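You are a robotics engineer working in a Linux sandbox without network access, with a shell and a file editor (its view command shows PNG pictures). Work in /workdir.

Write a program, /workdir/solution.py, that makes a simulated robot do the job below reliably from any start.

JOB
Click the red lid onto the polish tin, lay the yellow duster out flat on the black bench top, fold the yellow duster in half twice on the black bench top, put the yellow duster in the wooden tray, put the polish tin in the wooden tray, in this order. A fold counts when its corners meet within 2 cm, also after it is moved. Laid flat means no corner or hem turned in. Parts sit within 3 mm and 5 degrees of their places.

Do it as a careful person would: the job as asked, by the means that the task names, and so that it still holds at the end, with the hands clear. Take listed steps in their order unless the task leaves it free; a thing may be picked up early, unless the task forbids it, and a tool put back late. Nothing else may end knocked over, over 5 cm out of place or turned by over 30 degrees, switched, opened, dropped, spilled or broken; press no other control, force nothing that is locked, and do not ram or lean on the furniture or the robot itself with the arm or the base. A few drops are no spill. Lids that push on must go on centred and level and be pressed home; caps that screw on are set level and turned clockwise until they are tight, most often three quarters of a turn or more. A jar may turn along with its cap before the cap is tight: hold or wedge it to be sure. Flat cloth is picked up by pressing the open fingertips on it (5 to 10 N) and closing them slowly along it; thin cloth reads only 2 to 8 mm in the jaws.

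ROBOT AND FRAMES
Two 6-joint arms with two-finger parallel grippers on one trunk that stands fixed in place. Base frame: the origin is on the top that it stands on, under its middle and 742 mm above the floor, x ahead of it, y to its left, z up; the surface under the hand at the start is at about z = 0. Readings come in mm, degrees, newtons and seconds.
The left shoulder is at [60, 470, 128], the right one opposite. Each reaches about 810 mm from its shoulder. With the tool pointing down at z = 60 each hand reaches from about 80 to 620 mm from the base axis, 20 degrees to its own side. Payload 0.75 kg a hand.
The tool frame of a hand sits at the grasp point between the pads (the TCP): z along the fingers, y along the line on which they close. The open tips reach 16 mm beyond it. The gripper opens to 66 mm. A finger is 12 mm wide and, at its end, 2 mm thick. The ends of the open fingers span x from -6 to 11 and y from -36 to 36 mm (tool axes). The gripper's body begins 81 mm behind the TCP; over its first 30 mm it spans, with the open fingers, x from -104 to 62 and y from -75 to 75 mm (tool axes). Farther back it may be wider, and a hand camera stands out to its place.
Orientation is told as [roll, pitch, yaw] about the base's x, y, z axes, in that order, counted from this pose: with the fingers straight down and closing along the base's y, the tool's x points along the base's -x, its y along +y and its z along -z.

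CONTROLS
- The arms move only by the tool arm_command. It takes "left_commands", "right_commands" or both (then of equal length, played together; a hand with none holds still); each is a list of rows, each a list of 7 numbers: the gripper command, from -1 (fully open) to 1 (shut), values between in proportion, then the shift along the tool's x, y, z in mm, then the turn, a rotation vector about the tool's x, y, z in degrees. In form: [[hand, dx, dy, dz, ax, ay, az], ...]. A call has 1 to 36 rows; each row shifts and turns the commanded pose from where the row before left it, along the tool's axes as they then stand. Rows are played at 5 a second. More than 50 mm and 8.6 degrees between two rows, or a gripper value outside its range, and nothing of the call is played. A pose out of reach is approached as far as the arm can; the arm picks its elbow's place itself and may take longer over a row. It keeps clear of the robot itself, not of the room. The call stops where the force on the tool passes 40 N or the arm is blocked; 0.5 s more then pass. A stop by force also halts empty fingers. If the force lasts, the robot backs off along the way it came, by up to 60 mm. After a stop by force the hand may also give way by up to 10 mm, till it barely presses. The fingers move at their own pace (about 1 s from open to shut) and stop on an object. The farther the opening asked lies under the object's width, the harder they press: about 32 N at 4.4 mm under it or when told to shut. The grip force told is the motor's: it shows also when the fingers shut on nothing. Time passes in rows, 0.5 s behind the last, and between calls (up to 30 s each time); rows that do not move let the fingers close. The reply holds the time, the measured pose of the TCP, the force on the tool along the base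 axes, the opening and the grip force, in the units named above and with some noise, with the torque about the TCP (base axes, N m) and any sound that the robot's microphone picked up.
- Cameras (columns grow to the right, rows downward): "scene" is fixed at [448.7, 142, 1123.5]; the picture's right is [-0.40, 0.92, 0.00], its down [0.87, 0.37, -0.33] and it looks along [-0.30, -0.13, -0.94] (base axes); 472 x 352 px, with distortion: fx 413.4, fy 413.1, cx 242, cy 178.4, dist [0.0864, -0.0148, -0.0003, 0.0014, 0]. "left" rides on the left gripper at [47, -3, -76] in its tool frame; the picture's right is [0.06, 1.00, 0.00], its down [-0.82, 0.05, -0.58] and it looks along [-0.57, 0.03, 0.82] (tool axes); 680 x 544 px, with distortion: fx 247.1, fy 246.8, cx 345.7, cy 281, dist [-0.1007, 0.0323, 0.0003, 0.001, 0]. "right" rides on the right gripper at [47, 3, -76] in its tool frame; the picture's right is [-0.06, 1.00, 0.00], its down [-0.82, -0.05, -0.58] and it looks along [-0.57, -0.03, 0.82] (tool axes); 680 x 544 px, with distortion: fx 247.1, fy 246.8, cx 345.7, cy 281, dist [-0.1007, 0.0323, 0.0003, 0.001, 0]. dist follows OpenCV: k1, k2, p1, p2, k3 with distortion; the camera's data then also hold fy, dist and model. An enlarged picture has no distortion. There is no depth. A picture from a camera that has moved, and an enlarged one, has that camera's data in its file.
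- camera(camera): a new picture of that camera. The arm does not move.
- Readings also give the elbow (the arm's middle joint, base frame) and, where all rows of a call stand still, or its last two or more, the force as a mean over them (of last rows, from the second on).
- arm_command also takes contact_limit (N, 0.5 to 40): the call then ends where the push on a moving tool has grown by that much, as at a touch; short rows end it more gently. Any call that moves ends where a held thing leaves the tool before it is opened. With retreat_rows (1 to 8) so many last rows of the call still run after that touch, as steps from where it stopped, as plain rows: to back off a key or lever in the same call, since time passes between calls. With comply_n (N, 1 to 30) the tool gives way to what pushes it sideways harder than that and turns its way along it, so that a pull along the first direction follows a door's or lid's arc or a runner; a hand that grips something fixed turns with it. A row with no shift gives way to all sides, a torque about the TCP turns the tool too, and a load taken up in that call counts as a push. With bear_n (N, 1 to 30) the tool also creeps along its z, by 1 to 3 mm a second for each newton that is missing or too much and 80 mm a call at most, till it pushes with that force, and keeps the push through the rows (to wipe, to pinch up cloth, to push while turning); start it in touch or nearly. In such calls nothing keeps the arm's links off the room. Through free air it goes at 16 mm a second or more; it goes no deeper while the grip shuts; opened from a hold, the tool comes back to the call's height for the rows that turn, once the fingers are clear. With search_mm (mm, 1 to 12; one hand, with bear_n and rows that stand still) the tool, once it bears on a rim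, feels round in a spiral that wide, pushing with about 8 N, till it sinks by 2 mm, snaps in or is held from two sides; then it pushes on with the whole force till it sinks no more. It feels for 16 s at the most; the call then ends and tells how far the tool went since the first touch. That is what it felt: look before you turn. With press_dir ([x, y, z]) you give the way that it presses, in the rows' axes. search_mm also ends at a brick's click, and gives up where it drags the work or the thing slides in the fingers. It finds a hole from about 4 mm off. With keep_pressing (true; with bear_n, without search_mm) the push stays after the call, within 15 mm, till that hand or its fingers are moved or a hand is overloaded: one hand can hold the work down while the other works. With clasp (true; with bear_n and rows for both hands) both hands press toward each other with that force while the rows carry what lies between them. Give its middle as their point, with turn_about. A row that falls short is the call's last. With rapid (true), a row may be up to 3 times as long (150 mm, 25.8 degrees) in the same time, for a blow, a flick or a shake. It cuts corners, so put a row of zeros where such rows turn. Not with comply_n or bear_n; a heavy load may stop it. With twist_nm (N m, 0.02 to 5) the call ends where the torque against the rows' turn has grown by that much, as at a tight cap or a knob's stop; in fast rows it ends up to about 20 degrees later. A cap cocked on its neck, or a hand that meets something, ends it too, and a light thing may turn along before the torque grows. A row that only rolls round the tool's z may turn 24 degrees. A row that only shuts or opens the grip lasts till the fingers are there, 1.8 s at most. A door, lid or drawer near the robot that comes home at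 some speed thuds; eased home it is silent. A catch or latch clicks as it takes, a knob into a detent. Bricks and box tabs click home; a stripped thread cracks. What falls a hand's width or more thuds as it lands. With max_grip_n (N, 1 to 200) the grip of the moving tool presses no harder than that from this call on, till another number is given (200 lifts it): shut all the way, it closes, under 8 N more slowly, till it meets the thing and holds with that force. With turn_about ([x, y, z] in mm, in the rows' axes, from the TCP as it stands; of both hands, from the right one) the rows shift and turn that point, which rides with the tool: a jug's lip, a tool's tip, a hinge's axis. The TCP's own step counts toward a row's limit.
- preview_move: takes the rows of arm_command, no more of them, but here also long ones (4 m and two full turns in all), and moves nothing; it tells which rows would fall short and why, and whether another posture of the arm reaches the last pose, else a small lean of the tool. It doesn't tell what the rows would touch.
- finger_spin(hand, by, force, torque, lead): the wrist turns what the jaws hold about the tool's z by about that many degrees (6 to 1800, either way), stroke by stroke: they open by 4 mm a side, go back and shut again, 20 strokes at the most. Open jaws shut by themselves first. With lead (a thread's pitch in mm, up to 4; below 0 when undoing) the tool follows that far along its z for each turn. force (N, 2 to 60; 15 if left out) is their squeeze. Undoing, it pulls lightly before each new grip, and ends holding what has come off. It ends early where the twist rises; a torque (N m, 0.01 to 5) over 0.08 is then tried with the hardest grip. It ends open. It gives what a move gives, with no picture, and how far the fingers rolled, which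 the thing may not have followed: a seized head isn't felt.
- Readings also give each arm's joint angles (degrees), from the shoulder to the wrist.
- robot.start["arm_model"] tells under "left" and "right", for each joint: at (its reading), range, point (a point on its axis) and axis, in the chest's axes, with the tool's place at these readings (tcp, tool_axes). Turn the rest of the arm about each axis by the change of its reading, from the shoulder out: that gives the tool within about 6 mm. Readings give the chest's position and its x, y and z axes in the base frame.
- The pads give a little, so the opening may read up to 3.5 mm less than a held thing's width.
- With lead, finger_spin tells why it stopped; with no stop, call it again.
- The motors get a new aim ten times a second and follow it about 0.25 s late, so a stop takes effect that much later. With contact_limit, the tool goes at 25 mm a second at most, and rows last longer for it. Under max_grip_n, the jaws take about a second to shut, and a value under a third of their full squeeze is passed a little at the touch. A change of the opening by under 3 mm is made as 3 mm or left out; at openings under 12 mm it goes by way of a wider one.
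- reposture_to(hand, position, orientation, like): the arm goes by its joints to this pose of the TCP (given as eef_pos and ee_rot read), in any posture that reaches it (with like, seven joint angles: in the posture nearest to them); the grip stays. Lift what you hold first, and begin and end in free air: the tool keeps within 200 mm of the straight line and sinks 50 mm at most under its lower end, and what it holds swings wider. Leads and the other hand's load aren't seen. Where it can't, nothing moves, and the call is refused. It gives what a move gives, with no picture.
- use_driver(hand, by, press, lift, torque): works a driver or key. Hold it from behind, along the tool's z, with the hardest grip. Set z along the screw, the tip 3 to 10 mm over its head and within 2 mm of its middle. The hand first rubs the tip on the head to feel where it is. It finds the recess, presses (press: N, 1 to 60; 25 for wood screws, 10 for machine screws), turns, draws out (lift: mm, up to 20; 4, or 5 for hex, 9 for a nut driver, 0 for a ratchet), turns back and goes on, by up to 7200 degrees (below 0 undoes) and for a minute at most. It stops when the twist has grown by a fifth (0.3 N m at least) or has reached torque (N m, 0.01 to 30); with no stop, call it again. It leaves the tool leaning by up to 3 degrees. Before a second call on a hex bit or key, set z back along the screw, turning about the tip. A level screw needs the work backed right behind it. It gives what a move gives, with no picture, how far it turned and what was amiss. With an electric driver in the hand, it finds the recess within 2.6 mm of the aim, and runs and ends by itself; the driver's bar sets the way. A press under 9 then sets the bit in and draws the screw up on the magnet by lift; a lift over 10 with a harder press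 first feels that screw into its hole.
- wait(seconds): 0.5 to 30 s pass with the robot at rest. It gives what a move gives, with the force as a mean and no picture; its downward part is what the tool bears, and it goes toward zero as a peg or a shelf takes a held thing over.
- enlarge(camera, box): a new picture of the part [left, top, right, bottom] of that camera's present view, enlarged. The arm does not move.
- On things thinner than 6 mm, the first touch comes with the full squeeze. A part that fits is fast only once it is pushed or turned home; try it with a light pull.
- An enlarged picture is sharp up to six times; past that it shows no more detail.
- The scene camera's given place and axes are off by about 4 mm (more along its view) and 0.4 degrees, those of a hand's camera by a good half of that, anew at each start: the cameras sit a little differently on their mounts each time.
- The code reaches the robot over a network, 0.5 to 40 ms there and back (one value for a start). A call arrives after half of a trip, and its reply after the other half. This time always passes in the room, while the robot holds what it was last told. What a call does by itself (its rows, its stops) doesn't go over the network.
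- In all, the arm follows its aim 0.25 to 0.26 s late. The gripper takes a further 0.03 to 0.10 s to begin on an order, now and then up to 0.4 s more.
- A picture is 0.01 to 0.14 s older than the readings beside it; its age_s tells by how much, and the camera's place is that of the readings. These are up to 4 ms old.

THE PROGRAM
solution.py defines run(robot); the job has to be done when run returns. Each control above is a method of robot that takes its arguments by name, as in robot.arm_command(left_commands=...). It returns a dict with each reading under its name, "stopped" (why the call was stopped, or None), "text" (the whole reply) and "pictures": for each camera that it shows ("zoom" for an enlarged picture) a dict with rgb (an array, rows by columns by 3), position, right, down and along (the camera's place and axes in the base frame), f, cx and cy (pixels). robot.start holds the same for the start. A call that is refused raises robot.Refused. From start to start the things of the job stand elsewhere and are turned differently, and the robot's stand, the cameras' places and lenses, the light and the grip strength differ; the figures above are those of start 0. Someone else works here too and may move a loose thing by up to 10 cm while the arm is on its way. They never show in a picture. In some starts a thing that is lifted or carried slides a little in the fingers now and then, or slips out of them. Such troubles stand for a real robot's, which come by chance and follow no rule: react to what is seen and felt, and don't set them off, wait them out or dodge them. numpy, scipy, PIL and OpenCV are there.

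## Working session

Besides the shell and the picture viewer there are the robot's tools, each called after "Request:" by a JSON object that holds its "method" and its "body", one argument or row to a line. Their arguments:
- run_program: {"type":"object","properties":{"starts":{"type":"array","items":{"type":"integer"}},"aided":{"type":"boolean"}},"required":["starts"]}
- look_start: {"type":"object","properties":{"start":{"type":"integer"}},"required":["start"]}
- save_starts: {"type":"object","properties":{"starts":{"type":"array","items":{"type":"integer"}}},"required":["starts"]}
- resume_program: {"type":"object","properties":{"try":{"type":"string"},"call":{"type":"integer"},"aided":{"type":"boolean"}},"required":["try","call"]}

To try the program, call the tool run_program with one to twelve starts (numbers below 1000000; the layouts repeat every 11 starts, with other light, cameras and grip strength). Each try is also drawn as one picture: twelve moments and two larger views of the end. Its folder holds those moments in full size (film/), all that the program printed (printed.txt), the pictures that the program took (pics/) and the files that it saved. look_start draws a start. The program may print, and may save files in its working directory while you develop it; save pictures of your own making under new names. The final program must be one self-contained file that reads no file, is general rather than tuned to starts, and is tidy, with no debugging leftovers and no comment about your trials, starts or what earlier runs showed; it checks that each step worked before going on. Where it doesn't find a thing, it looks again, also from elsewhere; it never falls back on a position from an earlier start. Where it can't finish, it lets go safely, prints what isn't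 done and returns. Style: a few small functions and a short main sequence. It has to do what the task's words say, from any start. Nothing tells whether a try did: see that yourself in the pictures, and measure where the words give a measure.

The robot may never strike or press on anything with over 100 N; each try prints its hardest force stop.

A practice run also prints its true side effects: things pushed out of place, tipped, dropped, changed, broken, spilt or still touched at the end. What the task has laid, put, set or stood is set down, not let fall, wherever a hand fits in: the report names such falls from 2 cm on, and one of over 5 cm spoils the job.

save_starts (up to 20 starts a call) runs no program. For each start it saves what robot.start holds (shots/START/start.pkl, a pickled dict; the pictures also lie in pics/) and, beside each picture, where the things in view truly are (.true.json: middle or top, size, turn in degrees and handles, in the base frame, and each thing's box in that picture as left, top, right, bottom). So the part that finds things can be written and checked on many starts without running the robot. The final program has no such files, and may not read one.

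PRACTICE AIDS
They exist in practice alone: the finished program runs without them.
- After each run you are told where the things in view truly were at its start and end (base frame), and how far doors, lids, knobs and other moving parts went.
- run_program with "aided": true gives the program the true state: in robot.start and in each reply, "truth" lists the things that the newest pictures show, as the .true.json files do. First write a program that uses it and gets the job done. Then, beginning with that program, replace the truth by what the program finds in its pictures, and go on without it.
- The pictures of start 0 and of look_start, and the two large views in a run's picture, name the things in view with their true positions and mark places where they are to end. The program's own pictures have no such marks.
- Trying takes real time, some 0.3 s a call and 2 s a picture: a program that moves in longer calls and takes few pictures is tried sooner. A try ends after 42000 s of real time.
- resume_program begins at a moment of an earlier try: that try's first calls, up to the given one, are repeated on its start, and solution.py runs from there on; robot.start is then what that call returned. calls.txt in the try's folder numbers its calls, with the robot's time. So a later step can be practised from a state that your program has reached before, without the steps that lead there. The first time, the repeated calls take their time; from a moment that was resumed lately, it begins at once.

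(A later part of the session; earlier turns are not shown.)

```bash
cd /workdir; cat src/c_rig.py src/d_setup.py src/e_find.py
```

```text
# ---------------------------------------------------------------- the robot

def row(a, b, opening):
    """The row of an arm command that leads from pose a to pose b."""
    return [round(float(v), 4) for v in (1 - 2 * opening / WIDEST, *a[1].T @ (b[0] - a[0]), *turn_between(a[1], b[1]))]


class Rig:
    """The two arms and three cameras, moved and read in true coordinates."""

    PLAY = vec(0.33, 0.46, 0.42, 0.15, 0.12, 0.25)  # how far friction keeps each joint behind its command

    def __init__(self, robot):
        self.robot, self.reading, self.calibration = robot, dict(robot.start), Calibration()
        self.command, self.heard = {hand: self.joints(hand) for hand in HANDS}, ""
        self.opening = {hand: WIDEST if self.width(hand) > 60 else 0.0 for hand in HANDS}
        self.scene = self.tagged("scene", robot.start["pictures"].get("scene") or robot.camera(camera="scene")["pictures"]["scene"])

    def read_pose(self, hand):
        rot = Rotation.from_euler("xyz", self.reading[hand + "_ee_rot"], degrees=True).as_matrix() @ FINGERS_DOWN
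        return vec(*self.reading[hand + "_eef_pos"]), rot

    def joints(self, hand):
        roll = self.reading[hand + "_joint angles"][4] * (-1 if hand == "left" else 1)
        return inverse(hand, *self.read_pose(hand), roll)

    def pose(self, hand):
        return self.calibration.true_pose(hand, self.joints(hand))

    def width(self, hand):
        return self.reading[hand + "_gripper_width"]

    def tagged(self, camera, picture):
        point, rot = (np.zeros(3), np.eye(3)) if camera == "scene" else self.read_pose(camera)
        mount = rot.T @ (picture["position"] - point), rot.T @ camera_axes(picture)
        joints = None if camera == "scene" else self.joints(camera)
        return self.calibration.correct({**picture, "camera": camera, "mount": mount, "joints": joints})

    def look(self, camera):
        reply = self.robot.camera(camera=camera)
        self.reading.update(reply)
        picture = self.tagged(camera, reply["pictures"][camera])
        if camera == "scene":
            self.scene = picture
        return picture

    def look_at(self, middle, half):
        """The scene camera's enlarged picture of a square of the bench."""
        scene = self.calibration.correct(self.scene)
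        pixels = project(scene, [middle + half * heading(angle) for angle in range(0, 360, 45)])
        size = vec(*scene["rgb"].shape[1::-1])
        low = np.clip(pixels.min(0), 0, size - 24)
        box = [int(v) for v in (*low, *np.clip(pixels.max(0), low + 24, size))]
        return self.tagged("scene", self.robot.enlarge(camera="scene", box=box)["pictures"]["zoom"])

    def play(self, tracks, rest=0, **options):
        """Send each hand along its track of (joint angles, opening), one entry a row. True if nothing stopped it."""
        rows, ends = {}, {}
        for hand, track in tracks.items():
            before, rows[hand] = self.joints(hand), []
            lag, pose = self.command[hand] - before, forward(hand, self.command[hand])
            for q, opening in track:
                lag, before = np.clip(lag + 5 * wrap(q - before), -self.PLAY, self.PLAY), q
                last, pose = pose, forward(hand, q + lag)
                rows[hand].append(row(last, pose, opening))
            rows[hand] += [row(pose, pose, track[-1][1])] * rest
            ends[hand], self.opening[hand] = before + lag, track[-1][1]
        finished = self.send(rows, **options)
        for hand in tracks:
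            lag = np.clip(wrap(ends[hand] - self.joints(hand)), -self.PLAY, self.PLAY)
            self.command[hand] = self.joints(hand) + lag * finished
        return finished

    def send(self, rows, **options):
        steps = np.concatenate(list(rows.values()))
        if norm(steps[:, 1:4]).max() > 49.5 or norm(steps[:, 4:]).max() > 8.5:
            options["rapid"] = True
        for first in range(0, len(next(iter(rows.values()))), 36):
            self.reading.update(self.robot.arm_command(**{hand + "_commands": r[first:first + 36] for hand, r in rows.items()}, **options))
            self.heard += " ".join(line for line in self.reading["text"].splitlines() if line.startswith("heard"))
            if self.reading["stopped"]:
                return False
        return True

    def move(self, paths, pace=45.0, ease=False, rest=0, **options):
        """Move hands together in straight lines through their poses, at `pace` mm a row. A third entry sets the opening."""
        now = {hand: (*self.pose(hand), self.opening[hand]) for hand in paths}
        tracks = {hand: [(self.joints(hand), None)] for hand in paths}
        for goals in zip(*paths.values()):
            goals = {hand: (*goal, now[hand][2])[:3] for hand, goal in zip(paths, goals)}
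            twist = {hand: turn_between(now[hand][1], goals[hand][1]) for hand in paths}
            length = max(max(norm(goals[hand][0] - now[hand][0]) / pace, norm(twist[hand]) / max(pace / 4, 6)) for hand in paths)
            shares = np.linspace(0, 1, int(np.ceil(length * (1.3 if ease else 1) + 1e-6)) + 1)[1:]
            for share in shares - np.sin(2 * np.pi * shares) / 10 if ease else shares:
                for hand, (point, rot, _) in now.items():
                    pose = point + share * (goals[hand][0] - point), rot @ turn(share * twist[hand])
                    tracks[hand].append((self.calibration.joints_for(hand, *pose, tracks[hand][-1][0][3]), goals[hand][2]))
            now = goals
        return self.play({hand: track[1:] for hand, track in tracks.items()}, rest, **options)

    def swing(self, goals, pace=70.0, rest=0):
        """Move hands together to their poses by turning each joint evenly, for long ways through free air."""
        starts = {hand: self.joints(hand) for hand in goals}
        ends = {hand: self.calibration.joints_for(hand, *goal[:2]) for hand, goal in goals.items()}
        length = 1.0
        for hand in goals:
            poses = [forward(hand, q) for q in np.linspace(starts[hand], ends[hand], 9)]
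            for (a, rot_a), (b, rot_b) in zip(poses, poses[1:]):
                length = max(length, 8 * norm(b - a) / pace, 32 * norm(turn_between(rot_a, rot_b)) / pace)
        shares = np.linspace(0, 1, int(np.ceil(length)) + 2)[1:]
        shares -= np.sin(2 * np.pi * shares) / 16
        return self.play({hand: [(starts[hand] + share * (ends[hand] - starts[hand]), (*goal, self.opening[hand])[2]) for share in shares]
                          for hand, goal in goals.items()}, rest)

    def settle(self, goals, within=2.0, tries=3):
        """Correct the hands' poses till they are within so many mm of their goals. True if they are."""
        for left in range(tries, -1, -1):
            off = {hand: [goal] for hand, goal in goals.items() if norm(self.pose(hand)[0] - goal[0]) > within}
            if not off or not left:
                return not off
            self.move(off)

    def nudge(self, paths, **options):
        """Move hands by the steps between their poses, one a row: for hands that press on something and lag their command."""
        rows = {}
        for hand, path in paths.items():
            read = [forward(hand, self.calibration.joints_for(hand, *pose[:2], self.joints(hand)[3])) for pose in path]
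            openings = [(*pose, self.opening[hand])[2] for pose in path[1:]]
            rows[hand], self.opening[hand] = [row(*step) for step in zip(read, read[1:], openings)], openings[-1]
        self.send(rows, **options)
        self.command.update({hand: self.joints(hand) for hand in paths})

    def grip(self, hands, opening, rows=1, **options):
        """Set the fingers' opening and stand still for so many rows."""
        self.opening.update({hand: opening for hand in hands})
        self.send({hand: [[1 - 2 * opening / WIDEST] + [0] * 6] * rows for hand in hands}, **options)

    def lift(self, hands, way=24):
        """Take hands that have been pressing straight up."""
        self.nudge({hand: [raised(self.pose(hand), z) for z in np.linspace(0, way, 4)] for hand in hands})


# ---------------------------------------------------------------- getting ready

def side(hand):
    return 1 if hand == "left" else -1


def parked(hand):
    return vec(280, 490 * side(hand), 220), aim(0), WIDEST


def rise(rig, height=130.0):
    """Bring hands that are low straight up."""
    low = {hand: [(at(point, height), rot)] for hand in HANDS for point, rot in [rig.pose(hand)] if point[2] < height - 30}
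    for hand, [(point, rot)] in low.items():
        if not reachable(hand, point, rot):
            low[hand] = [(point - 50 * heading(outward(hand, point)), rot)]
    if low:
        rig.move(low)


def park(rig, rest=0):
    rise(rig)
    away = {hand: parked(hand) for hand in HANDS if norm(rig.pose(hand)[0] - parked(hand)[0]) > 20 or rig.opening[hand] < WIDEST}
    if away:
        rig.swing(away, rest=rest)


def tour(rig):
    """Pictures of the free part of the bench, from many postures and with all cameras."""
    s = side(rig.near)
    stops = {rig.near: [(300, 320, 230, 0, 0, 0), (260, 220, 150, -70, 0, 0), (290, 80, 150, -60, 0, 0), (260, 60, 280, 0, 25, 0),
                        (210, 130, 160, 0, 45, 0), (230, 170, 170, 30, 35, 70), (240, 200, 150, 70, 0, 0), (280, 260, 200, 20, -20, 20)],
             rig.far: [(270, -60, 250, 0, 10, 0), (260, 0, 150, -60, 0, 0), (250, 20, 170, -20, 35, -50), (250, 130, 150, 0, 40, 0),
                       (250, 60, 280, 20, 35, 0), (250, 20, 150, 60, 10, 0), (290, -20, 190, 30, 30, 50)]}
    pictures = [rig.look_at(vec(x, y * s, 0), 130) for x, y in ((250, 30), (250, 250), (120, 150))]
    for hand in stops:
        for x, y, z, yaw, tilt, toward in stops[hand]:
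            point = vec(x, y * s, z)
            rig.swing({hand: (point, aim(outward(hand, point) - s * yaw, tilt, outward(hand, point) - s * toward))}, rest=2)
            pictures.append(rig.look(hand))
        rig.swing({hand: parked(hand)})
    return pictures


def calibrate(rig):
    pictures = []
    for _ in range(2):
        pictures += tour(rig)
        rig.calibration, shared = fit_calibration(pictures, vec(220, 130 * side(rig.near)))
        if min(shared.values()) > 100:
            return
    raise Trouble("the cameras do not agree on where the bench is")


def get_ready(rig):
    """The duster is worked on beside the tray: the hand on that side is the near one, the hand on the tray's side the far one."""
    park(rig, rest=2)
    tray, _ = search(rig, find_tray, "tray")
    rig.near, rig.far = HANDS if tray[1] < 0 else HANDS[::-1]
    park(rig)
    calibrate(rig)
    rig.front = find_front(rig)


# ---------------------------------------------------------------- finding things

def coloured(picture, hues, saturations, darkest):
    """Mask of a colour, ending where the colour has faded by half."""
    hue, saturation, value = cv2.split(cv2.cvtColor(blur(picture["rgb"], 0.8) / 255, cv2.COLOR_RGB2HSV))
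    mask = (hues[0] < wrap(hue)) & (wrap(hue) < hues[1]) & (saturations[0] < saturation) & (saturation <= saturations[1]) & (value > darkest)
    strength = saturation * value * mask
    inner = cv2.erode(np.uint8(mask), disc(2)) > 0
    return inner | (strength > 0.5 * cv2.dilate(strength, disc(2)))


RED, WAX, YELLOW, WOOD = ((-18, 10), (0.3, 1), 0.1), ((20, 56), (0.33, 1), 0.16), ((26, 60), (0.56, 1), 0.16), ((22, 52), (0.2, 0.62), 0.42)
Round = namedtuple("Round", "name colour radius low top")  # the coloured part, a disc from height `low` to `top`
LID, TIN = Round("red lid", RED, 28.3, 1, 12.5), Round("polish tin", WAX, 23.3, 34, 35)
CLOSED_TIN = Round("closed tin", RED, 28.3, 27, 38.5)
LOOSE_LID = Round("lid on the tin", RED, 28.3, 33, 44)
HELD_LID_RADIUS = 27.9
TRAY = vec(320, 240)


def fit_round(picture, pixels, thing):
    """Middle and radius of the upright disc with this outline, and the share of the outline that fits it."""
    upper, lower = (on_level(picture, pixels, z)[:, :2] for z in (thing.top, thing.low))
    grain = norm(at(upper.mean(0), thing.top) - picture["position"]) / picture["f"]

    def misfit(circle):
        share = np.clip(((circle[:2] - upper) * (lower - upper)).sum(1) / (norm(lower - upper) ** 2 + 1e-9), 0, 1)
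        return norm(upper + share[:, None] * (lower - upper) - circle[:2]) - circle[2] + grain / 2

    fit = least_squares(misfit, [*upper.mean(0), thing.radius], loss="cauchy", f_scale=grain)
    return at(fit.x, thing.top), fit.x[2], np.mean(np.abs(fit.fun) < 0.5 + grain)


def find_round(picture, thing, slack=0.18, least=0.7):
    """The middle of the thing's top and its radius, if the picture shows it whole."""
    found = []
    for patch in patches(cv2.morphologyEx(np.uint8(coloured(picture, *thing.colour)), cv2.MORPH_OPEN, disc(1)), 50):
        pixels = outline(patch)
        spread = np.ptp(on_level(picture, pixels, thing.top), axis=0)[:2] / (2 * thing.radius)
        if 0.6 < spread.min() and spread.max() < 1.6:
            middle, radius, share = fit_round(picture, pixels, thing)
            around = project(picture, [middle + 2 * thing.radius * heading(angle) for angle in range(0, 360, 15)])
            bright = cv2.remap(picture["rgb"].max(2), np.float32(around)[None], None, cv2.INTER_NEAREST)
            distinct = thing.colour is RED or np.median(bright) < 140
            if abs(radius / thing.radius - 1) < slack and share > least and distinct and -230 < middle[0] < 560:
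                found.append((share, middle, radius))
    return max(found, key=lambda entry: entry[0])[1:] if found else None


def find_tray(picture):
    """The middle of the tray and the bearing of its length."""
    grid = Map((200, 0), 600, 4)
    light = coloured(picture, *WOOD) + 0.7 * coloured(picture, *YELLOW)
    wood, dark = grid.draw(picture, np.float32(light.clip(0, 1)), np.float32(picture["rgb"].max(2) < 110), z=20)
    offsets = np.abs(np.stack([Map((0, 0), 242, 4).places @ turn(angle * Z) for angle in range(0, 180, 2)])[..., :2]) - TRAY / 2
    best = 0.55, None
    for angle, beyond in zip(range(0, 180, 2), offsets.max(-1)):
        inside, around = np.float32(beyond < 0), np.float32((beyond > 6) & (beyond < 30))
        score = cv2.filter2D(wood, -1, inside / inside.sum()) * np.sqrt(np.abs(cv2.filter2D(dark, -1, around / around.sum())))
        if score.max() > best[0]:
            best = score.max(), (grid.place(np.unravel_index(score.argmax(), score.shape)[::-1]) + vec(2, 2, 0), angle)
    return best[1]


def yellow(picture):
    """Mask of the duster's colour, without the duller and redder shade of wood."""
    mask = coloured(picture, *YELLOW)
    hue, saturation, _ = cv2.split(cv2.cvtColor(blur(picture["rgb"], 0.8) / 255, cv2.COLOR_RGB2HSV))
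    return mask & (hue * saturation > 0.67 * np.percentile(np.append((hue * saturation)[mask], 0), 70))


def find_duster(picture, z=3.0):
    """The outline of the duster, as points on the level z."""
    for patch in patches(cv2.morphologyEx(np.uint8(yellow(picture)), cv2.MORPH_OPEN, disc(1)), 100)[:3]:
        points = on_level(picture, outline(patch), z)
        if 3500 < area(points) < 130000 and -260 < points[:, 0].mean() < 580:
            return points
    return None


def area(points):
    return cv2.contourArea(np.float32(points[:, :2]))


def depth(points, spot):
    """How far a spot lies inside an outline."""
    return cv2.pointPolygonTest(np.float32(points[:, :2]), (float(spot[0]), float(spot[1])), True)


def search(rig, finder, what):
    """What the finder makes of the first picture that shows it: from the scene camera, then from the hands, moved about."""
    for x, y, yaw in ((None,) * 3, (250, 170, 0), (130, 560, 0), (330, 330, 90), (120, 200, -90)):
        if x is not None:
            rise(rig)
            points = {hand: vec(x, y * side(hand), 260) for hand in HANDS}
            rig.swing({hand: (point, aim(outward(hand, point) + yaw * side(hand))) for hand, point in points.items()}, rest=3)
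        for camera in ("scene", *HANDS):
            found = finder(rig.look(camera))
            if found is not None:
                return found
    raise Trouble(f"the {what} is nowhere to be seen")
```

```bash
cd /workdir; cat src/f_tin.py src/g_shape.py
```

```text
# ---------------------------------------------------------------- the tin

def facing(hand, point):
    return aim(outward(hand, point))


def sight(rig, hand, thing, place=None):
    """Hover over a round thing till the hand's camera has it right below. The middle of its top."""
    for _ in range(6):
        if place is None:
            park(rig)
            place = search(rig, lambda picture: find_round(picture, thing), thing.name)[0]
        hover = at(place, thing.top + 60), facing(hand, place), WIDEST
        if norm(rig.pose(hand)[0] - hover[0]) > 90 or norm((rig.pose(hand)[0] - place)[:2]) > 20:
            rise(rig)
            rig.swing({hand: (at(place, 130), *hover[1:])})
        rig.move({hand: [hover]}, pace=25, ease=True, rest=2)
        found = find_round(rig.look(hand), thing, 0.1, 0.6)
        if found and norm(found[0] - place) < 15:
            return found[0]
        place = found and found[0]
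    raise Trouble(f"the {thing.name} cannot be made out from above")


def holds_round(rig, hand):
    return 50 < rig.width(hand) < 61


def take(rig, hand, thing, height, place=None):
    """Close the fingers round a thing, their tips at this height. The middle of its top."""
    for _ in range(4):
        place = sight(rig, hand, thing, place)
        above, down = [tipped(at(place, z), facing(hand, place)) for z in (thing.top + 8, height)]
        rig.move({hand: [above]}, pace=20, ease=True)
        rig.settle({hand: above}, 1.5, 5)
        rig.move({hand: [down]}, pace=8)
        if rig.settle({hand: down}, 2.5, 2):
            rig.grip([hand], 0)
            if holds_round(rig, hand):
                return place
            rig.grip([hand], WIDEST)
    raise Trouble(f"the {thing.name} cannot be grasped")


def carry(rig, hand, goal):
    """Lift what the hand holds to the height of a pose, and take it over there. True if it is still held."""
    point, rot = rig.pose(hand)
    rig.move({hand: [(at(point, goal[0][2]), rot)]}, pace=15)
    if holds_round(rig, hand):
        rig.move({hand: [goal]}, pace=30, rest=2)
    return holds_round(rig, hand)


def set_down(rig, hand, spot, height):
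    """Carry what the hand holds with the fingertips at `height`, lower them to a spot and let go."""
    if carry(rig, hand, tipped(at(spot, height), aim(0))):
        rig.move({hand: [tipped(spot, aim(0))]}, pace=8, ease=True)
        rig.grip([hand], WIDEST)


def lid_in_hand(rig, hand, picture, held):
    """The middle of the held lid's top in the tool's axes, starting from a guess."""
    point, rot = rig.pose(hand)
    top = (point + rot @ held)[2]
    found = find_round(picture, LID._replace(low=top - 11.5, top=top), least=0.5)
    if found is None:
        return held
    return rot.T @ (picture["position"] + (found[0] - picture["position"]) * HELD_LID_RADIUS / found[1] - point)


def seat_lid(rig, hand, tin, held):
    """Lower the held lid onto the tin. True if it went over the neck rather than landing on the rim."""
    rot = facing(hand, tin)
    high, over, entering, down = [(at(tin, top) - rot @ held, rot) for top in (64, 53, 46.5, 41.5)]
    rig.move({hand: [high, over]}, pace=18)
    rig.settle({hand: over}, 0.9, 8)
    rig.move({hand: [entering]}, pace=3)
    rig.move({hand: [down]}, pace=3)
    return holds_round(rig, hand) and rig.pose(hand)[0][2] < down[0][2] + 2.1


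def lay_lid_aside(rig, hand, tin):
    """Put the held lid on the bench beside the tin."""
    set_down(rig, hand, at(tin + 110 * unit(at(vec(260, 300 * side(hand), 0) - tin, 0)), 2), 55)


def put_lid_on(rig, hand, miss):
    """Take the lid and set it on the tin; where that fails, try again so far off the middle. True if it sits there."""
    tin = sight(rig, hand, TIN)
    lid = take(rig, hand, LID, 3.0)
    point, rot = rig.pose(hand)
    held = rot.T @ (lid - point) * vec(1, 0, 1)
    offsets = [0 * miss, miss, -miss]
    carry(rig, hand, tipped(at(tin + 90 * unit(at(lid - tin, 0)), 14), facing(hand, tin)))
    for _ in range(6):
        if not offsets or not carry(rig, hand, tipped(at(tin + 56 * heading(outward(hand, tin)), 62), facing(hand, tin))):
            break
        picture = rig.look(hand)
        found = find_round(picture, TIN)
        expected, tin = tin, (found or search(rig, lambda view: find_round(view, TIN), TIN.name))[0]
        if found and norm(tin - expected) < 8 and seat_lid(rig, hand, tin + offsets.pop(0), lid_in_hand(rig, hand, picture, held)):
            rig.grip([hand], WIDEST)
            return True
    if holds_round(rig, hand):
        lay_lid_aside(rig, hand, tin)
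    return False


def clicked(rig):
    return "snap" in rig.heard or "click" in rig.heard


def press_lid(rig, hand):
    """Press on the middle of the lid with the shut fingers, unless it sits askew. True if it clicked."""
    lid = sight(rig, hand, CLOSED_TIN, at(rig.pose(hand)[0], CLOSED_TIN.top))
    over = *tipped(lid + 6 * Z, facing(hand, lid)), 0.0
    rig.move({hand: [(*raised(over, 15), 0.0)]}, pace=10, rest=2)
    rig.settle({hand: over}, 2)
    for force in (5, 14, 22, 30):
        rig.grip([hand], 0, 5, bear_n=force)
        if clicked(rig) or fingertips(rig.pose(hand))[2] > lid[2] + 5.5:
            break
    rig.lift([hand], 60)
    return clicked(rig)


def close_tin(rig):
    hand, rig.heard = rig.near, ""
    for attempt in range(6):
        if put_lid_on(rig, hand, 1.6 * heading(67 * attempt)):
            if press_lid(rig, hand) or press_lid(rig, hand):
                return
            lay_lid_aside(rig, hand, take(rig, hand, LOOSE_LID, 35.0, at(rig.pose(hand)[0], LOOSE_LID.top)))
    raise Trouble("the lid has not clicked")


def find_tin(rig):
    park(rig)
    return search(rig, lambda picture: find_round(picture, CLOSED_TIN), CLOSED_TIN.name)[0]


def move_tin(rig, hand, place, goal, lift):
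    """Stand the closed tin at a goal, lifting it by so much on the way."""
    take(rig, hand, CLOSED_TIN, 16.0, place)
    set_down(rig, hand, goal + 15 * Z, 16 + lift)


def clear_bench(rig):
    """Stand the tin out of the duster's way."""
    for _ in range(5):
        tin = find_tin(rig)
        if tin[1] * side(rig.near) > 490:
            return
        move_tin(rig, rig.near, tin, vec(280, 540 * side(rig.near), 0), 12)
    raise Trouble("the tin is still in the duster's way")


# ---------------------------------------------------------------- the duster's shape

SIDE = 314.0  # the duster's side
Edge = namedtuple("Edge", "worth a b length")  # a stretch of the outline, counter-clockwise from a to b
Corner = namedtuple("Corner", "place out tip short sharp")  # where it belongs, its way out, the outline's tip there and its state


def evened(points):
    """An outline made counter-clockwise and smooth, with a point every 2 mm."""
    points = gaussian_filter1d(points[::1 if cv2.contourArea(np.float32(points[:, :2]), True) > 0 else -1], 1.0, axis=0, mode="wrap")
    way = np.r_[0, np.cumsum(norm(np.diff(points, axis=0)))]
    return np.column_stack([np.interp(np.arange(0, way[-1], 2), way, column) for column in (points * vec(1, 1, 0)).T])


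def survey(rig, z=3.0):
    """With the hands out of the way, the duster's outline."""
    park(rig, rest=2)
    rough = search(rig, lambda picture: find_duster(picture, z), "duster")
    middle, radius = cv2.minEnclosingCircle(np.float32(rough[:, :2]))
    points = find_duster(rig.look_at(at(middle, 0), radius + 35), z)
    return evened(rough if points is None or area(points) < 0.6 * area(rough) else points)


def undisturbed(rig):
    """Whether the scene camera shows no duster where its last picture showed bare bench."""
    before = rig.scene
    bare = cv2.erode(np.uint8((before["rgb"].max(2) < 140) & ~coloured(before, *YELLOW)), disc(2)) > 0
    return (coloured(rig.look("scene"), *YELLOW) & bare).sum() < 150


def cover(points):
    """The share of the whole duster's area that an outline holds."""
    return area(points) / SIDE ** 2


def bends(points, reach):
    """How far the outline turns at each point, seen over so many mm to either side."""
    before, after = points - np.roll(points, reach // 2, 0), np.roll(points, -reach // 2, 0) - points
    return wrap(bearing(after.T) - bearing(before.T))


def kinks(points):
    """The numbers of the points at which the outline turns, and how much each looks like a corner of the duster."""
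    bend = bends(points, 16)
    found = np.flatnonzero((np.abs(bend) == maximum_filter1d(np.abs(bend), 13, mode="wrap")) & (np.abs(bend) > 22))
    legs = np.minimum(*(norm(points[np.roll(found, step)] - points[found]) for step in (1, -1)))
    square = np.interp(bends(points, 40)[found], (52, 78, 95, 135), (0, 1, 1, 0))
    return found, square * np.interp(bend[found], (40, 68), (0, 1)) * np.interp(legs, (30, 80), (0.6, 1))


def edge_along(stretch, likeness):
    """A stretch of the outline, worth the more the longer and straighter it is and the more its ends look like corners."""
    a, b = stretch[0], stretch[-1]
    length = norm(b - a)
    wave = np.abs((stretch - a) @ np.cross(unit(b - a), Z)).max()
    if length > SIDE + 14:
        a, b = (a, a + (b - a) * 280 / length) if likeness[0] > likeness[1] else (b + (a - b) * 280 / length, b)
        likeness, length = [0.5 * max(likeness), 0], 280
    whole = min(likeness) > 0.4 and length > SIDE - 30
    worth = length / SIDE * (0.2 + sum(likeness)) * (0.15 + np.exp(-(wave / (8 + 0.04 * length)) ** 2))
    return Edge(worth, a, b, min(length + 10, SIDE - 3) if whole else length)


def edges(points):
    """The stretches between kinks of the outline that two hands can take."""
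    found, likeness = kinks(points)
    stretches = {(i, j): np.roll(points, -found[i], 0)[:(found[j] - found[i]) % len(points) + 1] for i, j in permutations(range(len(found)), 2)}
    return [edge_along(stretch, likeness[list(ends)]) for ends, stretch in stretches.items()
            if norm(stretch[-1] - stretch[0]) > max(135, 1.5 * len(stretch))]


def frame(points):
    """The corners of the smallest rectangle round an outline."""
    return np.column_stack([cv2.boxPoints(cv2.minAreaRect(np.float32(points[:, :2]))), np.zeros(4)])


def corners(points):
    """The four points of a roughly rectangular outline that reach farthest into the corners of its frame."""
    box = frame(points)
    ways = unit(box - np.roll(box, 1, 0)) + unit(box - np.roll(box, -1, 0))
    return points[(points @ ways.T).argmax(0)]


def by_hand(rig, quad):
    """The corners of a rectangle in pairs, by the hand on whose side they lie."""
    return dict(zip((rig.far, rig.near), np.split(quad[np.argsort(quad[:, 1] * side(rig.near))], 2)))


def sides(quad):
    return norm(quad - np.roll(quad, 1, 0))


def squared(points):
    """The points at which the straightened sides of a roughly rectangular outline meet."""
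    quad, lines = corners(points), []
    for a, b in zip(quad, np.roll(quad, 1, 0)):
        along, aside = (points - a) @ (b - a) / norm(b - a) ** 2, (points - a) @ np.cross(unit(b - a), Z)
        dx, dy, x, y = cv2.fitLine(np.float32(points[(abs(along - 0.5) < 0.36) & (abs(aside) < 50), :2]), cv2.DIST_HUBER, 0, 0.01, 0.01)[:, 0]
        lines.append(np.cross(vec(x, y, 1), vec(x + dx, y + dy, 1)))
    meetings = np.cross(lines, np.roll(lines, 1, 0))
    return meetings / meetings[:, 2:] - Z


def whole_square(points):
    """The corners of the whole duster, laid over a nearly flat outline. The tip of one that is turned in is not sharp."""
    quad, bend, found = squared(points), bends(points, 20), []
    angle = np.degrees(np.angle((((quad - quad.mean(0)) @ [1, 1j, 0]) ** 4).sum())) / 4
    for out in map(heading, angle + np.arange(0, 360, 90)):
        place = quad.mean(0) + SIDE / np.sqrt(2) * out
        k = (points @ out - 100 * (np.abs((points - place) @ np.cross(out, Z)) > 16)).argmax()
        found.append(Corner(place, out, points[k], (place - points[k]) @ out, bend[k] > 56))
    return found


def flaw(corner):
    return max(corner.short, 0) + 10 * (not corner.sharp)


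def flawed_sides(points):
    """The sides of a nearly flat duster, worth the more the worse their corners lie: held corners come to the front, where they can be mended."""
    square = whole_square(points)
    return [Edge(0.5 + sum(np.interp([flaw(a), flaw(b)], (8, 22), (0, 1))), a.place, b.place, SIDE - 3) for a, b in zip(square, square[1:] + square[:1])]


def is_flat(points, slack=0):
    """Whether the outline is the whole square, with no corner or hem missing."""
    return cover(points) > 0.97 - slack / 500 and sides(corners(points)).min() > SIDE - 15 - slack and max(map(flaw, whole_square(points))) < 13 + slack


def is_folded(points, length, width, slack=0):
    """Whether the outline fills a rectangle no larger than well met corners make it."""
    excess = np.sort(sides(frame(points))[:2]) - (width, length)
    return np.abs(excess).max() < 14 + slack and excess.sum() < 16.5 + slack and area(points) > (0.9 - slack / 200) * length * width
```

```bash
cd /workdir; cat src/h_handle.py
```

```text
# ---------------------------------------------------------------- handling the duster

FRONT = 394.0  # no fingertip presses farther ahead than this
BACK, LANE = 76.0, 26.0  # the duster is laid out ahead of x = BACK, from LANE beside the trunk's middle outward
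FOOT = 192.0, 342.0  # no fingertip slides behind this x and beyond this y, where the arms stand
OVERHANG, ROCK = 80.0, 3.0  # how far held corners are let down beyond the bench's front; how far a pressing hand is rolled
EMPTY, FOUR_LAYERS = 0.7, (2.85, 5.6)  # what jaws read without cloth; they read less with two layers, more where a wad props them open
# All jaws must read more than `thinnest`, and those of the near hand lie within `layers`. The fingers press till they are `gap` apart.
Pinch = namedtuple("Pinch", "opening force slant thinnest layers gap", defaults=[0, EMPTY, (0, np.inf), 0])
Plan = namedtuple("Plan", "pinch up down away")  # a hand's poses
# An edge or crease, known by its middle and the way it faces, is lifted, turned by `twist` and laid down along that way.
# So much cloth is `hanging` from it; that first meets the bench at `touch` and is drawn on by `drag`; the hands `tilt` back.
# Beyond the bench's front it can `dip` below the top, so that its hems are combed straight as they are drawn up over it.
Drape = namedtuple("Drape", "middle facing twist touch hanging drag tilt dip", defaults=[0, 0])


def pinch_spot(points, target, closing, opening, margin):
    """The spot nearest to a target at which both open fingertips are on the cloth; None if there is none near."""
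    grid = Map(target, 90, 1)
    cloth = cv2.fillPoly(np.zeros((grid.size,) * 2, np.uint8), [np.int32(grid.cell(points).round())], 1)
    room = cv2.distanceTransform(cloth * (grid.places[..., 0] < FRONT + margin), cv2.DIST_L2, 3)
    free = np.ones(room.shape, bool)
    for offset in [a * heading(closing) + b * heading(closing + 90) for a in (-opening / 2 - 2, opening / 2 + 2) for b in (-6, 6)]:
        free &= cv2.warpAffine(room, np.column_stack([np.eye(2), -offset[:2]]), room.shape) > margin
    spots = grid.places[free]
    return at(spots[norm(spots - target).argmin()], target[2]) if len(spots) and norm(spots - target).min() < 55 else None


def holds_cloth(rig, hand):
    return rig.width(hand) > EMPTY


def hover(rig, poses, opening, within=2.5):
    """Bring the opened fingers to just above their poses."""
    above = {hand: backed(pose, 90) for hand, pose in poses.items()}
    rig.swing({hand: (point - 25 * heading(outward(hand, point)) * (not reachable(hand, point, rot)), rot, opening) for hand, (point, rot) in above.items()})
    rig.move({hand: [backed(pose, 40), raised(pose, 12)] for hand, pose in poses.items()}, pace=20, ease=True)
    rig.settle({hand: raised(pose, 11) for hand, pose in poses.items()}, within)


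def pressing(rig, hands, force, slant=0):
    """The options of a call in which hands that lean alike press downward."""
    down = turn(slant * Y) @ -np.mean([rig.read_pose(hand)[1][2] for hand in hands], 0)
    return {"bear_n": force, "press_dir": down.tolist()}


def rock(rig, angles, press):
    """Roll pressing hands about the middle of their fingertips, so that one tip bears more. The heights of those middles."""
    paths = {}
    for hand, angle in angles.items():
        pose = rig.pose(hand)
        paths[hand] = [pose] + [tipped(fingertips(pose), turn(angle * unit(np.cross(pose[1][:, 1], Z))) @ pose[1])] * 2
    rig.nudge(paths, keep_pressing=True, **press)
    return vec(*(fingertips(rig.pose(hand))[2] for hand in angles))


def slide_fingers(rig, draws, before, after, press):
    """Change the opening of pressing fingers, while each hand is drawn along so that one of its fingertips stays where it is."""
    steps = ((0, 0), (0.25, 0), (0.45, 0.2), (0.65, 0.4), (0.85, 0.6), (1, 1), (1, 1))
    rig.nudge({hand: [(point + way * draw * (before - after) / 2, rot, before + share * (after - before)) for way, share in steps]
               for hand, draw in draws.items() for point, rot in [rig.pose(hand)]}, **press)


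def press_and_shut(rig, draws, pinch):
    """Press the open fingers down, rock them to feel at which roll both tips bear alike, and shut them."""
    press = pressing(rig, draws, pinch.force, pinch.slant)
    rig.grip(draws, pinch.opening, 5, keep_pressing=True, **press)
    one, another = (rock(rig, dict.fromkeys(draws, angle), press) for angle in (ROCK, -2 * ROCK))
    rock(rig, dict(zip(draws, ROCK - np.clip(np.degrees((one - another) / (pinch.opening + 2)), -ROCK, ROCK))), press)
    slide_fingers(rig, draws, pinch.opening, pinch.gap, press)
    if pinch.force > 15:
        rig.grip(draws, pinch.gap, 6, **{**press, "bear_n": 4})


def shut_higher(rig, hands, gap):
    """Raise the fingertips off the cloth that lies flat, and shut them on what stands up between them."""
    rig.move({hand: [(*pose, gap), (*raised(pose, 7), gap), (*raised(pose, 7), 0.0)] for hand in hands for pose in [rig.pose(hand)]}, pace=4, rest=3)


def pinch_up(rig, poses, pinch, middle=None):
    """From just above, pinch the cloth and lift it a little. True if the hands hold it well; else it is put back and smoothed out.

    So as not to drag the cloth, a fingertip that is nearer to its middle is kept still: the hand moves inward as the fingers shut.
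    """
    rig.move({hand: [raised(pose, 3)] for hand, pose in poses.items()}, pace=8)
    middle = np.mean([point for point, _ in poses.values()], 0) if middle is None else middle
    draws = {hand: np.clip((middle - point) @ rot[:, 1] / (0.7 * norm(middle - point) + 1), -1, 1) * rot[:, 1] for hand, (point, rot) in poses.items()}
    alike = np.ptp([rot[2] for _, rot in poses.values()], axis=0).max() < 0.3
    for group in [draws] if alike else [{hand: draw} for hand, draw in draws.items()]:
        press_and_shut(rig, group, pinch)
    if pinch.gap:
        shut_higher(rig, poses, pinch.gap)
    if propped := [hand for hand in poses if rig.width(hand) > pinch.layers[1]]:
        shut_higher(rig, propped, max(map(rig.width, propped)) + 6)
    rig.lift(poses)
    if min(map(rig.width, poses)) > pinch.thinnest and pinch.layers[0] < rig.width(rig.near) < pinch.layers[1]:
        return True
    rig.move({hand: [(at(rig.pose(hand)[0], point[2] + 4), rot)] for hand, (point, rot) in poses.items()}, pace=8)
    slide_fingers(rig, draws, 0, pinch.opening, pressing(rig, poses, 2))
    rig.lift(poses)
    return False


def follow(rig, paths, pace, rest=0):
    """Move through the poses; where the cloth leaves a hand on the way, go on to the last of them."""
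    if not rig.move(paths, pace, rest=rest):
        rig.move({hand: path[-1:] for hand, path in paths.items()}, pace, rest=rest)


def trail(rig, hand, start, end):
    """Hang the held duster from one place, draw it down along the bench to another and let go."""
    point, rot = rig.pose(hand)
    up = [at(point, 130), *np.linspace(at(point, 200), start, 5)[1:]]
    tips = [*up, *np.linspace(start, at(end, 18), 9)[1:]]
    roll = wrap(bearing(-rot[:, 0]) - outward(hand, point))
    poses = [reaching(hand, tip, outward(hand, tip) + roll * 0.6 ** k) for k, tip in enumerate(tips)]
    if rig.move({hand: [pose for pose in poses[:len(up)] if pose]}, pace=40, rest=5) and holds_cloth(rig, hand):
        rig.move({hand: [pose for pose in poses[len(up):] if pose]}, pace=30)
    rig.grip([hand], 50)
    rig.move({hand: [backed(rig.pose(hand), 70)]}, pace=25)


def stations(drape):
    """On the way up and down: the edge's middle, its twist, how steeply the cloth hangs from it and the hands' share of the tilt."""
    way, length = turn(drape.twist * Z) @ drape.facing, drape.hanging
    top, end = drape.touch - 15 * way, length + drape.drag
    up = [(at(drape.middle + share * (top - drape.middle), height * (length + 24)), share * drape.twist, slope, 0)
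          for share, height, slope in ((0, 0.25, 0), (0.1, 0.6, 60), (0.3, 0.9, 90), (0.55, 1, 90), (0.8, 1, 90), (1, 1, 90))]
    if drape.dip:
        falls = [(-15, length - drape.dip, 90, 0), (95, length - drape.dip, 60, 0.4)]
    else:
        falls = [(22, length - 12, 90, 0.2), (22 + 0.35 * length, 0.8 * length, 75, 0.4)]
    if length < SIDE and drape.drag < 100:
        falls += [(0.86 * length, 0.44 * length, 50, 0.8), (length + 5, 22, 20, 1), (length + 25, 12, 0, 1), (end, 12, 0, 1)]
    else:
        falls += [(0.72 * end, 0.44 * length, 50, 0.8), (end - 22, 30, 20, 1), (end, 13, 0, 1)]
    down = [(at(drape.touch + ahead * way, z), drape.twist, slope, tilt) for ahead, z, slope, tilt in falls]
    return up, down


def plan_hand(hand, drape, spot, closing, yaw, opening, stretch, lean=0):
    """The poses in which a hand pinches, rises, lays down and leaves; None if it cannot."""
    line = np.cross(drape.facing, Z)
    line *= np.sign(line @ (spot - drape.middle))
    gather = 0.375 * opening * np.abs(np.array([line, drape.facing]) @ heading(closing))
    aside, behind = (spot - drape.middle) @ line - gather[0] + stretch, gather[1] - (spot - drape.middle) @ drape.facing
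    up, down = stations(drape)
    away = [(down[-1][0] + turn(drape.twist * Z) @ (ahead * gather[1] / (0.375 * opening) * drape.facing) + z * Z, drape.twist, 0, tilt)
            for ahead, z, tilt in ((11, 0, 0.6), (23, 0, 0.2), (30, 18, 0), (30, 75, 0))]
    poses = [reaching(hand, spot, yaw, (yaw, yaw + 180), range(lean, 48, 2), (drape.middle + gather[0] * line, line))]
    for middle, twist, slope, tilt in up + down + away:
        if poses[-1] is None:
            break
        out, way = (turn(twist * Z) @ v for v in (line, drape.facing))
        tip = middle + aside * out - behind * (np.cos(np.radians(slope)) * way + np.sin(np.radians(slope)) * Z)
        towards = [bearing(-out), *(outward(hand, tip) + vec(0, -35, 35)), bearing(-tip)]
        poses.append(first(reaching(hand, tip, yaw + twist + slack, towards, range(lean, 64, 4), (middle, out), tilt * drape.tilt * np.cross(Z, way))
                           for slack in (0, -20, 20)))
    if poses[-1] is None or np.abs(np.diff([inverse(hand, *pose) for pose in poses], axis=0)).max() > 90:
        return None
    return Plan(poses[0], poses[1:1 + len(up)], poses[1 + len(up):-4], [(*pose, width) for pose, width in zip(poses[-4:], (30, 60, 60, 60))])


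def yaws_for(hand, spot, closing):
    """Both ways of closing the fingers along a bearing, the easier first."""
    return sorted((closing + 90, closing - 90), key=lambda yaw: abs(wrap(yaw - outward(hand, spot))))


def first(options, shunned=lambda option: False):
    """The first option that is there, a shunned one only if there is no other."""
    spare = None
    for option in filter(None, options):
        if not shunned(option):
            return option
        spare = spare or option
    return spare


def lay_down(rig, plans):
    """Lift the pinched cloth, let it hang, lay it down and leave it."""
    follow(rig, {hand: plan.up for hand, plan in plans.items()}, 35, rest=3)
    follow(rig, {hand: plan.down for hand, plan in plans.items()}, 24)
    rig.move({hand: plan.away for hand, plan in plans.items()}, pace=16)


def lift_and_lay(rig, plans, pinch, middle=None):
    """Pinch the cloth with both hands and lay it down as planned. True if both held."""
    poses = {hand: plans[hand].pinch for hand in HANDS}
    hover(rig, poses, pinch.opening, 1.5)
    held = undisturbed(rig) and pinch_up(rig, poses, pinch, middle)
    if held:
        lay_down(rig, plans)
    return held
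```

```bash
cd /workdir; cat src/i_flatten.py
```

```text
# ---------------------------------------------------------------- laying the duster out

PATIENCE = 2400.0  # after so many seconds the duster is not laid out any more
LEANS = sorted(range(-48, 49, 6), key=abs)
Pull = namedtuple("Pull", "pose way")  # shut fingers press in a pose and are drawn along a way


def fetch(rig, points, height):
    """Grab the heap where it is nearest to the free bench and draw it out there. Where the hand has left it."""
    hand, s = rig.near, side(rig.near)
    inner = min(20, 0.2 * np.sqrt(area(points)))
    spots = [spot for spot in Map(points.mean(0), 200, 5).places.reshape(-1, 3) if depth(points, spot) > inner]
    spot = min(spots, key=lambda spot: abs(spot[0] - 230) + 0.3 * abs(spot[1] - 200 * s) + 5 * max(0, 150 - norm(spot + 25 * X)))
    yaw, toward = (0, -140 * s) if spot[0] < 30 else (outward(hand, spot),) * 2
    pose = first(pose for lean in range(24, 60, 4) for pose in [tipped(at(spot, height), aim(yaw, lean, toward))] if reachable(hand, *pose))
    if pose is None:
        raise Trouble("the duster is out of reach")
    porch = vec(np.clip(spot[0], 80, 400), 230 * s, 220), aim(bearing(-pose[1][:, 0]))
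    rig.swing({hand: porch})
    rig.move({hand: [backed(pose, 130)]})
    if undisturbed(rig):
        rig.move({hand: [pose]}, pace=25)
        rig.grip([hand], 0)
    rig.move({hand: [backed(pose, 130), raised(porch, 110)]}, pace=35)
    if rig.opening[hand] == 0 and holds_cloth(rig, hand):
        trail(rig, hand, vec(240, 400 * s, 380), vec(240, 10 * s, 0))
    return vec(240, 10 * s, 0)


def draw_out(rig, points, held, pinch, skip):
    """Hang the duster from a corner, or else from the tip farthest from where it was last held. Where the hand has left it."""
    hand, s = rig.near, side(rig.near)
    found, likeness = kinks(points)
    worth = norm(points[found] - held) * (0.3 + likeness) * (bends(points, 16)[found] > 0)
    poses = (reaching(hand, spot, yaw, (yaw, yaw + 180), range(0, 48, 2))
             for tip in points[found[np.roll(np.argsort(-worth), -skip)]]
             for closing in bearing(points[norm(points - tip) < 45].mean(0) - tip) + vec(0, 45, -45)
             for spot in [pinch_spot(points, tip, closing, pinch.opening, 2)] if spot is not None
             for yaw in yaws_for(hand, spot, closing)[:1])
    pose = first(poses)
    if pose is None:
        return fetch(rig, points, 6)
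    hover(rig, {hand: pose}, pinch.opening)
    if not pinch_up(rig, {hand: pose}, pinch):
        return held
    trail(rig, hand, vec(135, -10 * s, 425), vec(360, 410 * s, 0))
    return vec(360, 410 * s, 0)


def sheet_drape(rig, edge, way, overhang):
    """How the duster is lifted by an edge and laid down along a way.

    Backward its tail is drawn up over the bench's front. Forward the held corners may be let go beyond it, where they hang out.
    """
    outside = unit(np.cross(edge.b - edge.a, Z))
    head, drag = (BACK, 70) if way[0] < 0 else (BACK + SIDE + overhang, 24 + overhang)
    touch = vec(head, (LANE + edge.length / 2) * side(rig.near), 0) - (SIDE + drag) * way
    return Drape((edge.a + edge.b) / 2, outside, wrap(bearing(way) - bearing(outside)), touch, SIDE, drag)


def choices(rig, points, laid, repeats):
    """Each edge with each way of laying it down and their worth, the best first.

    A short edge that was held last is seldom a hem, and a turned-in hem stays in as long as it runs along the way.
    Only a duster that is nearly open and held by a true side keeps enough weight on the bench to hang over its front.
    """
    found, nearly = [], cover(points) > 0.78
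    for edge in flawed_sides(points) if cover(points) > 0.97 else edges(points):
        for way, weight in ((-X, 0.3 if nearly else 1.0), (X, 1.0)):
            drape = sheet_drape(rig, edge, way, OVERHANG * (nearly and edge.worth > 0.3))
            weight *= np.interp(edge.length, (270, 300), (0.35, 0.8)) if drape.facing @ laid > 0.85 else 1
            weight *= 0.75 ** repeats if abs(drape.twist) < 45 else 1
            found += [(edge.worth * weight, edge, drape)] * int(abs(drape.twist) < 125)
    return sorted(found, key=lambda choice: -choice[0])


def awkward(plan):
    """Whether a hand would have to pinch leaning at the back of the bench, where its hold is least sure."""
    point, rot = plan.pinch
    return point[0] < 155 and rot[2, 2] > -0.945


def plan_sheet(rig, points, edge, drape, opening, margin):
    """The plans of both hands, which close along the corners' diagonals where they can; None if that is out of reach."""
    ends = sorted((edge.a, edge.b), key=lambda end: side(rig.near) * (turn(drape.twist * Z) @ end)[1])
    plans = {}
    for hand, end in zip((rig.far, rig.near), ends):
        options = (plan_hand(hand, drape, spot, closing, yaw, opening, 1 + (edge.length - norm(edge.b - edge.a)) / 2)
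                   for slant in (45, 65, 90, -45, 0)
                   for closing in [bearing(drape.facing) + slant * np.sign(np.cross(drape.facing, end - drape.middle)[2])]
                   for spot in [pinch_spot(points, points[norm(points - end).argmin()], closing, opening, margin)] if spot is not None
                   for yaw in yaws_for(hand, spot, closing))
        plans[hand] = first(options, awkward)
        if plans[hand] is None:
            return None
    return plans, drape


def slidable(start, end):
    """Whether a fingertip can be pressed down at one spot and slid to another."""
    return start[0] < FRONT and not any(x < FOOT[0] and abs(y) > FOOT[1] for x, y, _ in np.linspace(start, end, 20))


def pull_in(hand, poses, way, fence):
    """The pull along a way from the first of the poses that leaves the hand room for it."""
    return first(Pull((point, rot), way) for point, rot in poses
                 if all(has_room(p, rot, fence) and reachable(hand, p, rot) for p in (point, point + way, point - 60 * rot[:, 2])))


def pull(hand, points, tip, way, fence):
    """The pull in which the shut fingers draw a tip of the outline along a way; None if they cannot."""
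    spot = tip + 10 * unit(points[norm(points - tip) < 16].mean(0) - tip)
    poses = (touching(spot, aim(yaw, lean)) for lean in LEANS for yaw in outward(hand, spot + way) + vec(0, 45, -45, 90, -90))
    return pull_in(hand, poses, way, fence) if slidable(spot, spot + way) else None


def corner_pull(hand, points, corner, fence):
    """The pull that draws a wrinkled corner out to its place."""
    if corner.sharp and norm(corner.place - corner.tip) < 55:
        return pull(hand, points, corner.tip, corner.place - corner.tip + 8 * corner.out, fence)
    return None


def corner_stroke(hand, points, corner, fence):
    """The pull in which one fingertip holds the cloth down while the other irons a curled corner outward.

    This is for the front corners: those at the back are mostly turned under, and would only be creased.
    """
    spot, roll = corner.place - max(57, 2 * corner.short + 14) * corner.out, turn(ROCK / 2 * np.cross(corner.out, Z))
    poses = (touching(spot, roll @ aim(yaw, lean)) for lean in LEANS for yaw in yaws_for(hand, spot, bearing(corner.out)))
    return pull_in(hand, poses, WIDEST / 2 * corner.out, fence) if corner.out[0] > 0.3 and corner.short < 40 and corner.place[0] < FRONT + 12 else None


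def mendings(points, mend, least):
    """For each hand, what mends the worst corner on its side that has at least such a flaw."""
    square, found = whole_square(points), {}
    middle = np.mean([corner.place for corner in square], 0)
    for corner in sorted(square, key=flaw):
        hand = "left" if corner.out[1] > 0 else "right"
        if flaw(corner) > least and (option := mend(hand, points, corner, (middle, side(hand) * Y))):
            found[hand] = option
    return found


def tail_pulls(rig, points):
    """The pulls on the rear corners that bring the duster back from over the bench's front, and square to it."""
    tips = {hand: points[(points @ (side(hand) * Y - X)).argmax()] for hand in HANDS}
    span, middle, s = tips["left"] - tips["right"], sum(tips.values()) / 2, side(rig.near)
    spread = 3 + (norm(span) - span[1]) / 2
    inward = -s * max(0, s * tips[rig.near][1] + spread + 8 - FOOT[1])
    found = {hand: pull(hand, points, tip, vec(BACK - 10 - tip[0], inward + spread * side(hand), 0), (middle, side(hand) * Y)) for hand, tip in tips.items()}
    if span[1] < 170 or abs(span[0]) > 0.45 * span[1] or not all(found.values()):
        tips = {rig.near: points[points[:, 0].argmin()]}
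        found = {hand: pull(hand, points, tip, vec(max(BACK - 10 - tip[0], -110), 0, 0), None) for hand, tip in tips.items()}
    return found if all(found.values()) and max(tip[0] for tip in tips.values()) > BACK + 6 else {}


def press_on(rig, pulls):
    """Set the shut fingers on the duster where their pulls begin. True if it still lay there."""
    hover(rig, {hand: pose for hand, (pose, _) in pulls.items()}, 0.0, 1.5)
    there = undisturbed(rig)
    if there:
        rig.move({hand: [raised(pose, 2)] for hand, (pose, _) in pulls.items()}, pace=8)
    return there


def tug(rig, pulls):
    """Press the shut fingers on the duster and draw them along the bench."""
    if press_on(rig, pulls):
        shares = np.r_[0, 0, 0, np.linspace(0, 1, 4 + int(max(norm(way) for _, way in pulls.values()) / 12)), 1]
        rig.nudge({hand: [(point + share * way, rot) for share in shares] for hand, ((point, rot), way) in pulls.items()}, **pressing(rig, pulls, 4))
    rig.lift(pulls, 60)


def iron(rig, pulls):
    """Press the shut fingers on the duster and spread them, so that the outer one of each hand sweeps along its way."""
    if press_on(rig, pulls):
        press = pressing(rig, pulls, 4)
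        rig.grip(pulls, 0, 5, keep_pressing=True, **press)
        for before, after in ((0, WIDEST / 2), (WIDEST / 2, WIDEST)):
            slide_fingers(rig, {hand: -unit(way) for hand, (_, way) in pulls.items()}, before, after, {**press, "keep_pressing": True})
    rig.lift(pulls, 60)


def bring_over(rig, points):
    """Pinch the duster where it lies on the tray's side, and draw it out on the free bench."""
    hand, s = rig.far, side(rig.near)
    spots = Map(points.mean(0), 80, 8).places.reshape(-1, 3)
    spot = max(spots, key=lambda spot: depth(points, spot))
    pose = reaching(hand, at(spot, FLOOR), outward(hand, spot))
    if pose is None:
        raise Trouble("the duster is out of reach")
    hover(rig, {hand: raised(pose, 30)}, 56, 6)
    if undisturbed(rig) and pinch_up(rig, {hand: pose}, Pinch(56, 12)):
        trail(rig, hand, vec(260, -30 * s, 340), vec(260, 170 * s, 0))


def touch_up(rig, points, done):
    """Do on the bench what the duster needs before it is judged, and note it among what is `done` since it was lifted. True if there was something."""
    if done.count("tail") < 1 + (cover(points) > 0.7) and points[:, 0].max() > FRONT + 7 and (pulls := tail_pulls(rig, points)):
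        tug(rig, pulls)
        done.append("tail")
        return True
    square = whole_square(points) if cover(points) > 0.9 else []
    mendable = all(corner.sharp or corner.out[0] > 0 for corner in square)
    for name, mend, least, act in (("ears", corner_stroke, 20, iron), ("wrinkles", corner_pull, 10, tug),
                                   ("curls", corner_stroke, 11, iron), ("last wrinkles", corner_pull, 12, tug)):
        if square and name not in done and (mendable or act is iron) and (pulls := mendings(points, mend, least)):
            act(rig, pulls)
            done.append(name)
            return True
    return False


def lay_out(rig):
    """Hang the duster from ever better tips and edges till it lies flat. Its outline."""
    held, laid, drawn, misses, repeats, done = np.zeros(3), np.zeros(3), False, 0, 0, []
    for number in count():
        points = survey(rig)
        if number and touch_up(rig, points, done):
            continue
        done = []
        if number and is_flat(points, np.interp(PATIENCE - rig.reading["time_s"], (100, 500), (8, 0))):
            return points
        if rig.reading["time_s"] > PATIENCE:
            raise Trouble("the time for laying the duster out is up")
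        if rig.front and points[:, 0].min() > rig.front:
            raise Trouble("the duster has fallen off the bench")
        if points[:, 1].mean() * side(rig.far) > 60:
            bring_over(rig, points)
            continue
        if not 60 < points[:, 0].mean() < 400:
            held, laid, drawn = fetch(rig, survey(rig, 20), 15 - 4 * (number % 3)), np.zeros(3), False
            continue
        pinch = Pinch(48 + 3 * (misses % 4), 11 + 2 * (misses % 3), thinnest=EMPTY if misses else 1.65)
        least = 0.03 if drawn or cover(points) > 0.6 else 0.3 if cover(points) > 0.33 else np.inf
        plans = (plan_sheet(rig, points, edge, drape, pinch.opening, 5 + 2 * (misses % 4))
                 for worth, edge, drape in choices(rig, points, laid, repeats)[misses // 3:][:8] if worth > least)
        found = first(plans, lambda option: misses and any(map(awkward, option[0].values())))
        if found is None:
            before, held = held, draw_out(rig, points, held, pinch, misses // 2)
            laid, drawn, misses, repeats = np.zeros(3), held is not before, (misses + 1) * (held is before), 0
        elif lift_and_lay(rig, found[0], pinch):
            laid = turn(found[1].twist * Z) @ found[1].facing
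            held, drawn, misses, repeats = found[1].touch + SIDE * laid, False, 0, (repeats + 1) * (abs(found[1].twist) < 45)
        else:
            misses += 1
```

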